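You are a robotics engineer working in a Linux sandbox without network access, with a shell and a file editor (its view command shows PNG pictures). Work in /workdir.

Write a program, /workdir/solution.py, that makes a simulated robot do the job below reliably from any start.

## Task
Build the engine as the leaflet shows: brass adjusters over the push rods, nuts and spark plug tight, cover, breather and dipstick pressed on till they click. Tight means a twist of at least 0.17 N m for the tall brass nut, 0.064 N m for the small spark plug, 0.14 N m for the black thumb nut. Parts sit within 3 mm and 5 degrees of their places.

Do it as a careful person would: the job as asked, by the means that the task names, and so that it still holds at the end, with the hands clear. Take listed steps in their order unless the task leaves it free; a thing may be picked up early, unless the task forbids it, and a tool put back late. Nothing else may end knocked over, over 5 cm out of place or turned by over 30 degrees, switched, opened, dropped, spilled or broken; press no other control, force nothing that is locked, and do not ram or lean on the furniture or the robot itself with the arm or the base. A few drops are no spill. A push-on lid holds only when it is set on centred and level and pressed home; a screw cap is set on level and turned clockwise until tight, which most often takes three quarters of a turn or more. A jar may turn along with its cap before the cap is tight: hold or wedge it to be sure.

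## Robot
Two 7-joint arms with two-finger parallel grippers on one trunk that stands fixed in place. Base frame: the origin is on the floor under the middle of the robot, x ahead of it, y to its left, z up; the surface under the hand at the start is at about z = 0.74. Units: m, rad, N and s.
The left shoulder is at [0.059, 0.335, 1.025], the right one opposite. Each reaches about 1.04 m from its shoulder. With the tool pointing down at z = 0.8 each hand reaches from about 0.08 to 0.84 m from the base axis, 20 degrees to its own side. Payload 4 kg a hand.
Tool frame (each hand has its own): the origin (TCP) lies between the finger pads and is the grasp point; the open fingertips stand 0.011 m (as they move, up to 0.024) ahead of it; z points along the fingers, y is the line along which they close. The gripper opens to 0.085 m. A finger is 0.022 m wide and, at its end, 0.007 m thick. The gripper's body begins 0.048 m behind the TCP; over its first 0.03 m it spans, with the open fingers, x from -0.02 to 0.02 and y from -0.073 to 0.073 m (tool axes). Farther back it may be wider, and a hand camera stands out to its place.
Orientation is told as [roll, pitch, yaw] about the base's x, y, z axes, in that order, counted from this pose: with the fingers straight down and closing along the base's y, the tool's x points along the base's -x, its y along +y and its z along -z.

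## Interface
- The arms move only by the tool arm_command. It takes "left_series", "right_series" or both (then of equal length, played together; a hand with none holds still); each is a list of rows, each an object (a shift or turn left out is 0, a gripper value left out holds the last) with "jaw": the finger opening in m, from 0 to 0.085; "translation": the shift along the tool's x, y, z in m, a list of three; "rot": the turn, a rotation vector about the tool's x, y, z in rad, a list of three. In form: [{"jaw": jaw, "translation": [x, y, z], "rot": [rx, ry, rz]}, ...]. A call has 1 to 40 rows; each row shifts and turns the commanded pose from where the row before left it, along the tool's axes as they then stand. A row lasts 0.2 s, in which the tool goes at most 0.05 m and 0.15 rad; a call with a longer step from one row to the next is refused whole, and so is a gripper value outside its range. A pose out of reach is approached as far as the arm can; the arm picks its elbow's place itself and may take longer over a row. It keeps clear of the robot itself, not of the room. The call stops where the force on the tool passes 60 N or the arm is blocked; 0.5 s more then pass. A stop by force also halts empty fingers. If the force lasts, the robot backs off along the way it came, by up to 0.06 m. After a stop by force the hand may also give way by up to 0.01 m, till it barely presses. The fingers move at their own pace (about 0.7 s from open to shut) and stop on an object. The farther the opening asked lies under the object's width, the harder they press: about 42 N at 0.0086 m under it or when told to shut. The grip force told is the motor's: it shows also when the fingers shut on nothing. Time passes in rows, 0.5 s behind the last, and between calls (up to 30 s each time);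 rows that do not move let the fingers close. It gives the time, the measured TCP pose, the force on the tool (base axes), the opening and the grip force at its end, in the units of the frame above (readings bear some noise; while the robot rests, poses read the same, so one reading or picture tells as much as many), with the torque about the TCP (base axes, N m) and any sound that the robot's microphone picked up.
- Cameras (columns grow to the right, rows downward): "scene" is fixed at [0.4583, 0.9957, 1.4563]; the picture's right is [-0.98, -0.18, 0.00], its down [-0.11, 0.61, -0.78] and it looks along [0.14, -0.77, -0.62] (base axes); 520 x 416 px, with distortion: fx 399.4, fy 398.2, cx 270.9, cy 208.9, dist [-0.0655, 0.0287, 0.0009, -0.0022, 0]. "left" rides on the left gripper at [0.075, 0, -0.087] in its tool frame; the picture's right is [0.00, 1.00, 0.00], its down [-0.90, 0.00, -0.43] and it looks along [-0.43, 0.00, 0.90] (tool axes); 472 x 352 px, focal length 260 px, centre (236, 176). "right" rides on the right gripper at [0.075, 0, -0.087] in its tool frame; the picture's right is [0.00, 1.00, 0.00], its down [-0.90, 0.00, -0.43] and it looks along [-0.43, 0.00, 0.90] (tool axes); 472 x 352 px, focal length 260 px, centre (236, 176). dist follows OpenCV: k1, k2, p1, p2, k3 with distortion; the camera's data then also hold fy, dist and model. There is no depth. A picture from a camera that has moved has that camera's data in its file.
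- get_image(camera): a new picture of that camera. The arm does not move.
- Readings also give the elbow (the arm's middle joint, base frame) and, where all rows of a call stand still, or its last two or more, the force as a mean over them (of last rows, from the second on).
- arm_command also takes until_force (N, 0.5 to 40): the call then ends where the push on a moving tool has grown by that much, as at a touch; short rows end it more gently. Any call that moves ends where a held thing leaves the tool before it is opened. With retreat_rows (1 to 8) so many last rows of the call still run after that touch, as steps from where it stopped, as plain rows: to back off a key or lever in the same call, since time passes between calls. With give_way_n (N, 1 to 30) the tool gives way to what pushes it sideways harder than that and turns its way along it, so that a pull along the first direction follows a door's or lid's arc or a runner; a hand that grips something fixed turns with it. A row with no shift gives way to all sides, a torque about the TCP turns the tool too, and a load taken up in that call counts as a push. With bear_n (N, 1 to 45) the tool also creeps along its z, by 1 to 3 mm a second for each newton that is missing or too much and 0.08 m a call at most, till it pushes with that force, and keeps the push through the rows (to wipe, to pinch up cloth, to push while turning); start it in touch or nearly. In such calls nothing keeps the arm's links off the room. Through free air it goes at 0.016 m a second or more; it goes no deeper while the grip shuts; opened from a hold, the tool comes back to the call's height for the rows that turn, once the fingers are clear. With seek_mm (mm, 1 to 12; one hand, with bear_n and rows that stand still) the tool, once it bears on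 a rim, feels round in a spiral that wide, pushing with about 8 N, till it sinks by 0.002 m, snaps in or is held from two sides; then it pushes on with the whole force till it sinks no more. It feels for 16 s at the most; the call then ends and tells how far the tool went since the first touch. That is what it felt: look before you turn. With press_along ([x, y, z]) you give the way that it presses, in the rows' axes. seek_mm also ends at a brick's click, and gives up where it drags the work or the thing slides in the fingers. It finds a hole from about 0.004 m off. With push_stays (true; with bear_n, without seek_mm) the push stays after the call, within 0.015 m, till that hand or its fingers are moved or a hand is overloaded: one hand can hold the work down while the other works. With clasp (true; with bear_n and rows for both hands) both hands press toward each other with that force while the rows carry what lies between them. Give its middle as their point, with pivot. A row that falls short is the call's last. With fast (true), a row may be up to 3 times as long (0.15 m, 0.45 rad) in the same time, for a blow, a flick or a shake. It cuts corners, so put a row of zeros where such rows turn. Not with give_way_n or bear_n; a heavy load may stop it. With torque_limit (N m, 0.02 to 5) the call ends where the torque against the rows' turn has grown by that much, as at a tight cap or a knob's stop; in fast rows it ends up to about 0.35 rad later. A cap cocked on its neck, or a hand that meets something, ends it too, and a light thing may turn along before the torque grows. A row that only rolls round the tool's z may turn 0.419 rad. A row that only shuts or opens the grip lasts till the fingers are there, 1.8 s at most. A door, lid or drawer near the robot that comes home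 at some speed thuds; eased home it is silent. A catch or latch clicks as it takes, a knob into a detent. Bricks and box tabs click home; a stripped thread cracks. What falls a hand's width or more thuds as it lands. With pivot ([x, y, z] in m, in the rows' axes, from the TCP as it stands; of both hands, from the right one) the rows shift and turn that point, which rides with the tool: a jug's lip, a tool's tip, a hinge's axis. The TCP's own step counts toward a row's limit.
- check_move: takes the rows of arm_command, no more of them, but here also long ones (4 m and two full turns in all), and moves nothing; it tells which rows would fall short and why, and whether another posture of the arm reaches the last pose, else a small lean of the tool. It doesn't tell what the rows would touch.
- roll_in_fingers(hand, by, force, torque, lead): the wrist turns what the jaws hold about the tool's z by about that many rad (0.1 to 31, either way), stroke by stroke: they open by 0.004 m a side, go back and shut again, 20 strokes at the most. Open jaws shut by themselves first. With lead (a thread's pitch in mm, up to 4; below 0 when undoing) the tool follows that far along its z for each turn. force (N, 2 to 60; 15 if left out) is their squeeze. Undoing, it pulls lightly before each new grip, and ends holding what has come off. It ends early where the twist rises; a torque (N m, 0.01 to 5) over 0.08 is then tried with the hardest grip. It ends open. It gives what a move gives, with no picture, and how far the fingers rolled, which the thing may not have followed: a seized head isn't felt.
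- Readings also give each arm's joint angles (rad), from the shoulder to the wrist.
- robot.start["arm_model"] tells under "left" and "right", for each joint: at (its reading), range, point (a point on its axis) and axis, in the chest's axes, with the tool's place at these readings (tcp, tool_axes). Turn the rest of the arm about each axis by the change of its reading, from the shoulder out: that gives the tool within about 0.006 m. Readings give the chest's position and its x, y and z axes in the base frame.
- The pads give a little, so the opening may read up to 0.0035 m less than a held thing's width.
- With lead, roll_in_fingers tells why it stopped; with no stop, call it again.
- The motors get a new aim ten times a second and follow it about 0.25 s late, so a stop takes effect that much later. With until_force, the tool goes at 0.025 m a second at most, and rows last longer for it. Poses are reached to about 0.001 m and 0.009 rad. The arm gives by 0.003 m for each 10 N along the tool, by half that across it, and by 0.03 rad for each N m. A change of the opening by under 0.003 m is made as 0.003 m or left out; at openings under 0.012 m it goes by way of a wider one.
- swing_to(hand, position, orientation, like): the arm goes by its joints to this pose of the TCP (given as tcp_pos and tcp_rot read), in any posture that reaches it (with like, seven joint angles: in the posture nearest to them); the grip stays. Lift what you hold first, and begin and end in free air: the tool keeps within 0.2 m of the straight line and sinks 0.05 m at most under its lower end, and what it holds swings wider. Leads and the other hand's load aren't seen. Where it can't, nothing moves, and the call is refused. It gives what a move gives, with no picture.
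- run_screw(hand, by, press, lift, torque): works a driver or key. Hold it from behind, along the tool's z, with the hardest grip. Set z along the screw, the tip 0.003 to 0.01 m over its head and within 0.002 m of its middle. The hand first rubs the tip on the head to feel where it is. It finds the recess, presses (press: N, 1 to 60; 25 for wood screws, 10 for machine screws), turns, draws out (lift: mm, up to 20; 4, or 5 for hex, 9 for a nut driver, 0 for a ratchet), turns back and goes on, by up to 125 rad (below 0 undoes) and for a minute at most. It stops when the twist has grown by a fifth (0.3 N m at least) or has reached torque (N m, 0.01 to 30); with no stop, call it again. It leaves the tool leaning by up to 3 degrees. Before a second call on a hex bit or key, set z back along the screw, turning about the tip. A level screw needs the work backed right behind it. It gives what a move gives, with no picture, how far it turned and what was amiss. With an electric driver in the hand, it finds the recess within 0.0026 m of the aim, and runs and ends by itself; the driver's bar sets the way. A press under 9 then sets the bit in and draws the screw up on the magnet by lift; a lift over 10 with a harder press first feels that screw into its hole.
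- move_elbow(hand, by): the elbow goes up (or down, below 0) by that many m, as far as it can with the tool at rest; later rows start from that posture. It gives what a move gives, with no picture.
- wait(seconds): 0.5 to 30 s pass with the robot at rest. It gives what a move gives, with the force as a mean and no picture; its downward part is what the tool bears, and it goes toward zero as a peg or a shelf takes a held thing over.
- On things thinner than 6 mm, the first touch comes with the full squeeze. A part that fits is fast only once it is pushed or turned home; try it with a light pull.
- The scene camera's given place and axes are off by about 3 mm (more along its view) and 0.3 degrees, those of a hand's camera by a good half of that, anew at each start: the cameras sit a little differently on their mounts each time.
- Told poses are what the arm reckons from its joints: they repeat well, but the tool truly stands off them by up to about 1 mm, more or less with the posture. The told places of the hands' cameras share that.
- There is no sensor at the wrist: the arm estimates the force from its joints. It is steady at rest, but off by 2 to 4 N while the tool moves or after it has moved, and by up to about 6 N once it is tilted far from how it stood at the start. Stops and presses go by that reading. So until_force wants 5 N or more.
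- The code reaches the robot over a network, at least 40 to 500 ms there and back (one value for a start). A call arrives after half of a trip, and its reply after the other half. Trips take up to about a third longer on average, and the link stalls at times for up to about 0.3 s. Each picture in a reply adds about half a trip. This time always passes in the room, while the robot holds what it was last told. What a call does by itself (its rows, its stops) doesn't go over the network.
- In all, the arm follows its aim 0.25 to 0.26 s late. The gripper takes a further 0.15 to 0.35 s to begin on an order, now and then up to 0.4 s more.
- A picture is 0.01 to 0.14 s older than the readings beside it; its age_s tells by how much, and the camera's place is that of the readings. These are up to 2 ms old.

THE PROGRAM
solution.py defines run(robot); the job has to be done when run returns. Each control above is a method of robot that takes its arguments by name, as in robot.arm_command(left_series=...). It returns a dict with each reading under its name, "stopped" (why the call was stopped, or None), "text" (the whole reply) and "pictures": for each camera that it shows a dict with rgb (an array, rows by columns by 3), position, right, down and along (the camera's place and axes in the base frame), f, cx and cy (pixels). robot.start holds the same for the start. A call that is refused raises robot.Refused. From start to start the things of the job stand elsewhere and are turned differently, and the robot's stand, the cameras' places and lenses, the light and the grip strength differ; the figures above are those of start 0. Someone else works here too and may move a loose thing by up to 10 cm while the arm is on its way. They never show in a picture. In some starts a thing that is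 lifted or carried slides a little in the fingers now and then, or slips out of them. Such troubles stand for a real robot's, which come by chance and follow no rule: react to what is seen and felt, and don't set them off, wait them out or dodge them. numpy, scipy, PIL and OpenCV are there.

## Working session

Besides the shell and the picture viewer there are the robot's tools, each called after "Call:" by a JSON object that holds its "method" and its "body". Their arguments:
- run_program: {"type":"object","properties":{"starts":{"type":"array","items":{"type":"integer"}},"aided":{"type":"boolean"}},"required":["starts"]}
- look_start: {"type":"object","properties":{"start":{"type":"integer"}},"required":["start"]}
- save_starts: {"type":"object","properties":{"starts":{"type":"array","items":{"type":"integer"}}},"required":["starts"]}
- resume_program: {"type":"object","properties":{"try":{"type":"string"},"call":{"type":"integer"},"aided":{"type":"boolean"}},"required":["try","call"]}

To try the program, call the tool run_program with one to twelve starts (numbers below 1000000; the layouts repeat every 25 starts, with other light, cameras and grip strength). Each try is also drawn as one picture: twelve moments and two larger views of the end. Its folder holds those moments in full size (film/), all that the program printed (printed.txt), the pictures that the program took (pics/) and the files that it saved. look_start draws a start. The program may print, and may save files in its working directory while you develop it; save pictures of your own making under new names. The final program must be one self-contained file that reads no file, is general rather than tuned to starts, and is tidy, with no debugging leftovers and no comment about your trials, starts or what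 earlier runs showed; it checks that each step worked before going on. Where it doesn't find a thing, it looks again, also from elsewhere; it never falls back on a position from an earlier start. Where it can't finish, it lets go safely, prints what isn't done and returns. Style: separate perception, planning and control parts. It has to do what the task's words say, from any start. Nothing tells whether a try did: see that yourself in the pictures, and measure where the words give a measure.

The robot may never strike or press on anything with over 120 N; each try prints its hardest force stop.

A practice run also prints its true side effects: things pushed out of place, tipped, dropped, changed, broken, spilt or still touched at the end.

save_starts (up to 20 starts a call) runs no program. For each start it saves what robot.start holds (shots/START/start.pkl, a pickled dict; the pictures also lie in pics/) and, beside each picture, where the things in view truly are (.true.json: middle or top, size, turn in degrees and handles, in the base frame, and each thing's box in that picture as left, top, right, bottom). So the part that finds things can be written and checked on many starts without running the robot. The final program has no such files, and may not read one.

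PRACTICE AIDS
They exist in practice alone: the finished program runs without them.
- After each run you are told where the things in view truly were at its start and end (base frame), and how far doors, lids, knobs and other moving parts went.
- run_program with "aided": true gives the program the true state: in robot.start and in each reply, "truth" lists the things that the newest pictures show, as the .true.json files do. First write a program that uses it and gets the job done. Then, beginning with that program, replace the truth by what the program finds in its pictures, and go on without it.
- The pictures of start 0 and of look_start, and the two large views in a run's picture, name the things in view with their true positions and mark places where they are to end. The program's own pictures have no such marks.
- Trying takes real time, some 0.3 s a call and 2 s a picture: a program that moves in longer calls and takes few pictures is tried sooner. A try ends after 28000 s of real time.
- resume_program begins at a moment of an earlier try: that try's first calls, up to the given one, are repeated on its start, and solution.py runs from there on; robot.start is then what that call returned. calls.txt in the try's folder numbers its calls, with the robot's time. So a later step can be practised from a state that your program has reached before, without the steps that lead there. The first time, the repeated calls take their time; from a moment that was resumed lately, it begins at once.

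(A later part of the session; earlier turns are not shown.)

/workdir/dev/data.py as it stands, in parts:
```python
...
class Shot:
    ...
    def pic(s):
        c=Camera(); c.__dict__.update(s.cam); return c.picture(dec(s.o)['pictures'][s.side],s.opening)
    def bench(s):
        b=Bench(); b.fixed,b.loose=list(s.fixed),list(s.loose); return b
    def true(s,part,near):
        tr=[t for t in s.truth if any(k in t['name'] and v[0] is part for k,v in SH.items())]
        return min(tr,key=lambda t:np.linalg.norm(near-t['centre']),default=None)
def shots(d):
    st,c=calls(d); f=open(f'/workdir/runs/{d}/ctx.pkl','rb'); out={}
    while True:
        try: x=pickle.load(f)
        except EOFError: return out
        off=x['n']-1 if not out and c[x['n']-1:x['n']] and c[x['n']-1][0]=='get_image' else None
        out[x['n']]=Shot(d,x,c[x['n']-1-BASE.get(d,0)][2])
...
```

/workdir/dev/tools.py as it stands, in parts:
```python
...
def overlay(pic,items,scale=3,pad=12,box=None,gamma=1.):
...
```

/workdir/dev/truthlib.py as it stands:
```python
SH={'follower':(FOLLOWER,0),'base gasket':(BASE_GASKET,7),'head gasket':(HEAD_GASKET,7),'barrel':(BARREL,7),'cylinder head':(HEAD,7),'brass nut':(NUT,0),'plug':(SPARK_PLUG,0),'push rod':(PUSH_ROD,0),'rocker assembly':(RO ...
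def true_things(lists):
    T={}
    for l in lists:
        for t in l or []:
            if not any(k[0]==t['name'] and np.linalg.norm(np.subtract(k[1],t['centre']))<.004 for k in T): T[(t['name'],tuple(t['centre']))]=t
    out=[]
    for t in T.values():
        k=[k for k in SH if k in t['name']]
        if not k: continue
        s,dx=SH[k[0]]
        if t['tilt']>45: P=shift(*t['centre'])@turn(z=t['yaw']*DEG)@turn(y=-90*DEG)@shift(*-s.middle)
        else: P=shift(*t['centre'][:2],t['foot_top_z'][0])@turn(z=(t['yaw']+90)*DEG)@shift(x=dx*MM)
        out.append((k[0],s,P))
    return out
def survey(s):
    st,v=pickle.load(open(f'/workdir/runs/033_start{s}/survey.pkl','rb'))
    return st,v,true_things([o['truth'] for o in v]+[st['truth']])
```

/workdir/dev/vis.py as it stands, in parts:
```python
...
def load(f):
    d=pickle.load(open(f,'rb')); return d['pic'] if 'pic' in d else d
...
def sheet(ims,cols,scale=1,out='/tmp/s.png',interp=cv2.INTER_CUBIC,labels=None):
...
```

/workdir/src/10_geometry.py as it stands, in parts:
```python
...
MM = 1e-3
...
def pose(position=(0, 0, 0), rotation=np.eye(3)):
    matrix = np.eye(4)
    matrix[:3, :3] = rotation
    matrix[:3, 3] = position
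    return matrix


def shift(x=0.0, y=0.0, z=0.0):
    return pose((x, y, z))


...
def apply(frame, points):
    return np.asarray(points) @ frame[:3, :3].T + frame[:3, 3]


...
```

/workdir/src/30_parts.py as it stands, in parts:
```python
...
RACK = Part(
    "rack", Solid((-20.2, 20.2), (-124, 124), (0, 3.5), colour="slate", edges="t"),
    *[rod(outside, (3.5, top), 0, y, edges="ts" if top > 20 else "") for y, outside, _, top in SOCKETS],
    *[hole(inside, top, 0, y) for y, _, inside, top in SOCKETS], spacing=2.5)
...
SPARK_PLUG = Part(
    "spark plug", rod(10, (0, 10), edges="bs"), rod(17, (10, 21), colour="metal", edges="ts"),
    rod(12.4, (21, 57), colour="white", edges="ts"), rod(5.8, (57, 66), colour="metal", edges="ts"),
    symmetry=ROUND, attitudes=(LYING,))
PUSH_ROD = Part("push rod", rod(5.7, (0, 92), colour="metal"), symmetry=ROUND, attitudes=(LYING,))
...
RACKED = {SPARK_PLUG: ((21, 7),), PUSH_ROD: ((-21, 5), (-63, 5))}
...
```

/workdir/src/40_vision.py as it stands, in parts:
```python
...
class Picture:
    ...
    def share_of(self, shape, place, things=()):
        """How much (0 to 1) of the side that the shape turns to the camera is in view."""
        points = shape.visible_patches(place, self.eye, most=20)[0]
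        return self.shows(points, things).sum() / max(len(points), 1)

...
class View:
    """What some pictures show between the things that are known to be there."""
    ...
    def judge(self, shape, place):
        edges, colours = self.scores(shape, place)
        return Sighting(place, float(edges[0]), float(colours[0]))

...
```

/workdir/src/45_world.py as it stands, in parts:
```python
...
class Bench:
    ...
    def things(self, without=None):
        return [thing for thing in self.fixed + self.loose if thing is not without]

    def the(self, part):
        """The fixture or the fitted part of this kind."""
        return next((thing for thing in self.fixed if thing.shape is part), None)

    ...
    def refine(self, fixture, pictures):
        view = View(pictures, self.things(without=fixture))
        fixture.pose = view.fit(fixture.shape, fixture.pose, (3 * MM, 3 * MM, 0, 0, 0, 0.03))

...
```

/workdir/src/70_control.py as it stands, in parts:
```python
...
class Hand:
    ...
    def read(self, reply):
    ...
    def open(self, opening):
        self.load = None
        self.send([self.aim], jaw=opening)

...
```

```bash
cd /workdir; cat > /tmp/t2.py <<'EOF'
exec(open('/workdir/dev/data.py').read())
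S=shots('035_start102'); ims=[]
ns=[n for n,s in S.items() if s.part is PUSH_ROD][:6]
for n in ns:
    s=S[n]; print(n,s.stack[:2]); b=s.bench(); rack=b.the(RACK)
    items=[(PUSH_ROD,s.pic.gripper.pose@s.load.pose)] if s.load else [(PUSH_ROD,rack.pose@shift(0,y*MM,f*MM)) for y,f in RACKED[PUSH_ROD]]+[(RACK,rack.pose)]
    ims.append(overlay(s.pic,items,scale=420,pad=30,gamma=1.3))
sheet(ims[:6],3) if False else None
H=max(i.shape[0] for i in ims); W=max(i.shape[1] for i in ims)
pad=[cv2.copyMakeBorder(i,0,H-i.shape[0],0,W-i.shape[1],0) for i in ims]+[np.zeros((H,W,3),np.uint8)]*6
cv2.imwrite('/tmp/s.png',np.vstack([np.hstack(pad[:3]),np.hstack(pad[3:6])])[...,::-1])
for d in ('035_start0','035_start102','035_start104','034_start25'):
  for n,s in shots(d).items():
    if s.part in (PUSH_ROD,SPARK_PLUG) and not s.load and s.stack[0] in('study','pick_up'):
        b=s.bench(); rack=b.the(RACK); old=rack.pose; b.refine(rack,[s.pic]); txt=''
        for part in RACKED:
            for y,f in RACKED[part]:
                P=rack.pose@shift(0,y*MM,f*MM); v=View([s.pic],[t for t in b.things() if t.shape is not part]); j=v.judge(part,P); t=s.true(part,apply(P,part.middle))
                txt+=' | %.2f/%.2f sh%.1f %s'%(j.edges,j.colours,s.pic.share_of(part,P,v.things),t and (apply(P,part.middle)-t['centre'])*1e3)
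        print(d[4:],n,s.stack[0],(rack.pose-old)[:2,3]*1e3,'%.2f'%View([s.pic],b.things(rack)).judge(RACK,rack.pose).score,txt)
EOF
python3 /tmp/t2.py
```

```text
389 ['study', 'fetch']
391 ['pick_up', 'fetch']
396 ['pick_up', 'fetch']
398 ['check_load', 'pick_up']
400 ['check_load', 'insert']
402 ['check_load', 'insert']
start0 371 study [-0.2 -0.6] 0.67  | 0.55/1.00 sh1.0 [-0.2 -0.1  0. ] | 0.60/1.00 sh0.9 [-0.2 -0.1  0. ] | 0.67/1.00 sh0.7 [-0.2 -0.1  0. ]
start0 373 pick_up [-0.1 -0.5] 0.67  | 0.61/1.00 sh1.0 [-0.  -0.1  0. ] | 0.48/1.00 sh1.0 [-0.1 -0.1  0. ] | 0.64/1.00 sh1.0 [-0.1 -0.1  0. ]
start0 407 study [-0.5 -0.4] 0.68  | 0.11/0.57 sh1.0 [  99.6 -299.  -152. ] | 0.40/1.00 sh1.0 [-0.4  0.   0. ] | 0.54/1.00 sh1.0 [-0.3  0.   0. ]
start0 409 pick_up [-0.4 -0. ] 0.68  | 0.13/0.44 sh1.0 [  99.6 -298.5 -152. ] | 0.37/1.00 sh1.0 [-0.3  0.5  0. ] | 0.38/1.00 sh1.0 [-0.3  0.5  0. ]
start102 367 study [-0.5 -0.7] 0.67  | 0.60/1.00 sh1.0 [ 0.7 -0.3  0. ] | 0.64/1.00 sh1.0 [ 0.8 -0.3  0. ] | 0.62/1.00 sh1.0 [ 0.8 -0.3  0. ]
start102 369 pick_up [-0.6 -0.8] 0.67  | 0.60/1.00 sh1.0 [ 0.6 -0.4  0. ] | 0.53/1.00 sh1.0 [ 0.6 -0.4  0. ] | 0.62/1.00 sh1.0 [ 0.7 -0.4  0. ]
start102 389 study [-0.7 -0. ] 0.68  | 0.13/0.63 sh1.0 [  99.4 -298.7 -152. ] | 0.52/1.00 sh1.0 [0.5 0.3 0. ] | 0.59/1.00 sh1.0 [0.7 0.3 0. ]
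start102 391 pick_up [-0.4  0.1] 0.69  | 0.14/0.49 sh1.0 [  99.7 -298.6 -152. ] | 0.47/1.00 sh1.0 [0.8 0.4 0. ] | 0.48/1.00 sh1.0 [0.9 0.4 0. ]
start104 318 study [1.1 0.3] 0.68  | 0.77/1.00 sh1.0 [-0.   0.6  0. ] | 0.57/1.00 sh1.0 [0.1 0.6 0. ] | 0.53/1.00 sh1.0 [0.1 0.6 0. ]
start104 320 pick_up [1.  0.5] 0.61  | 0.73/1.00 sh1.0 [-0.2  0.8  0. ] | 0.60/1.00 sh1.0 [-0.1  0.8  0. ] | 0.61/1.00 sh1.0 [-0.1  0.8  0. ]
start104 340 study [ 0.3 -0.2] 0.69  | 0.14/0.63 sh1.0 [  99.2 -298.9 -152. ] | 0.53/1.00 sh1.0 [-0.8  0.1  0. ] | 0.57/1.00 sh1.0 [-0.8  0.1  0. ]
start104 342 pick_up [-0.  -0.2] 0.67  | 0.13/0.46 sh1.0 [  98.8 -298.9 -152. ] | 0.44/1.00 sh1.0 [-1.1  0.1  0. ] | 0.47/1.00 sh1.0 [-1.1  0.1  0. ]
start104 444 study [ 0.2 -0.6] 0.69  | 0.11/0.59 sh1.0 [  98.1 -298.3 -152. ] | 0.45/1.00 sh1.0 [-0.9 -0.3  0. ] | 0.08/1.00 sh1.0 [ -0.9 -42.3   0. ]
start104 448 study [ 0.6 -0.4] 0.66  | 0.13/0.50 sh1.0 [  98.4 -298.1 -152. ] | 0.64/1.00 sh1.0 [-0.6 -0.1  0. ] | 0.00/0.00 sh1.0 [ -0.6 -42.1   0. ]
start104 458 study [ 0.3 -0.6] 0.70  | 0.17/0.55 sh1.0 [  98.2 -298.3 -152. ] | 0.40/1.00 sh1.0 [-0.8 -0.3  0. ] | 0.19/1.00 sh1.0 [ -0.8 -42.3   0. ]
start104 460 pick_up [ 0.1 -0.3] 0.70  | 0.10/0.59 sh1.0 [  97.9 -298.  -152. ] | 0.42/1.00 sh1.0 [-1.  0.  0.] | 0.25/1.00 sh0.8 [ -0.9 -42.    0. ]
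start25 307 study [0.5 0.1] 0.65  | 0.55/1.00 sh1.0 [-0.7 -0.5  0. ] | 0.58/1.00 sh1.0 [-0.6 -0.5  0. ] | 0.66/1.00 sh1.0 [-0.5 -0.5  0. ]
start25 309 pick_up [0.5 0.1] 0.67  | 0.62/1.00 sh1.0 [-0.7 -0.5  0. ] | 0.61/1.00 sh1.0 [-0.6 -0.5  0. ] | 0.65/1.00 sh1.0 [-0.5 -0.5  0. ]
```

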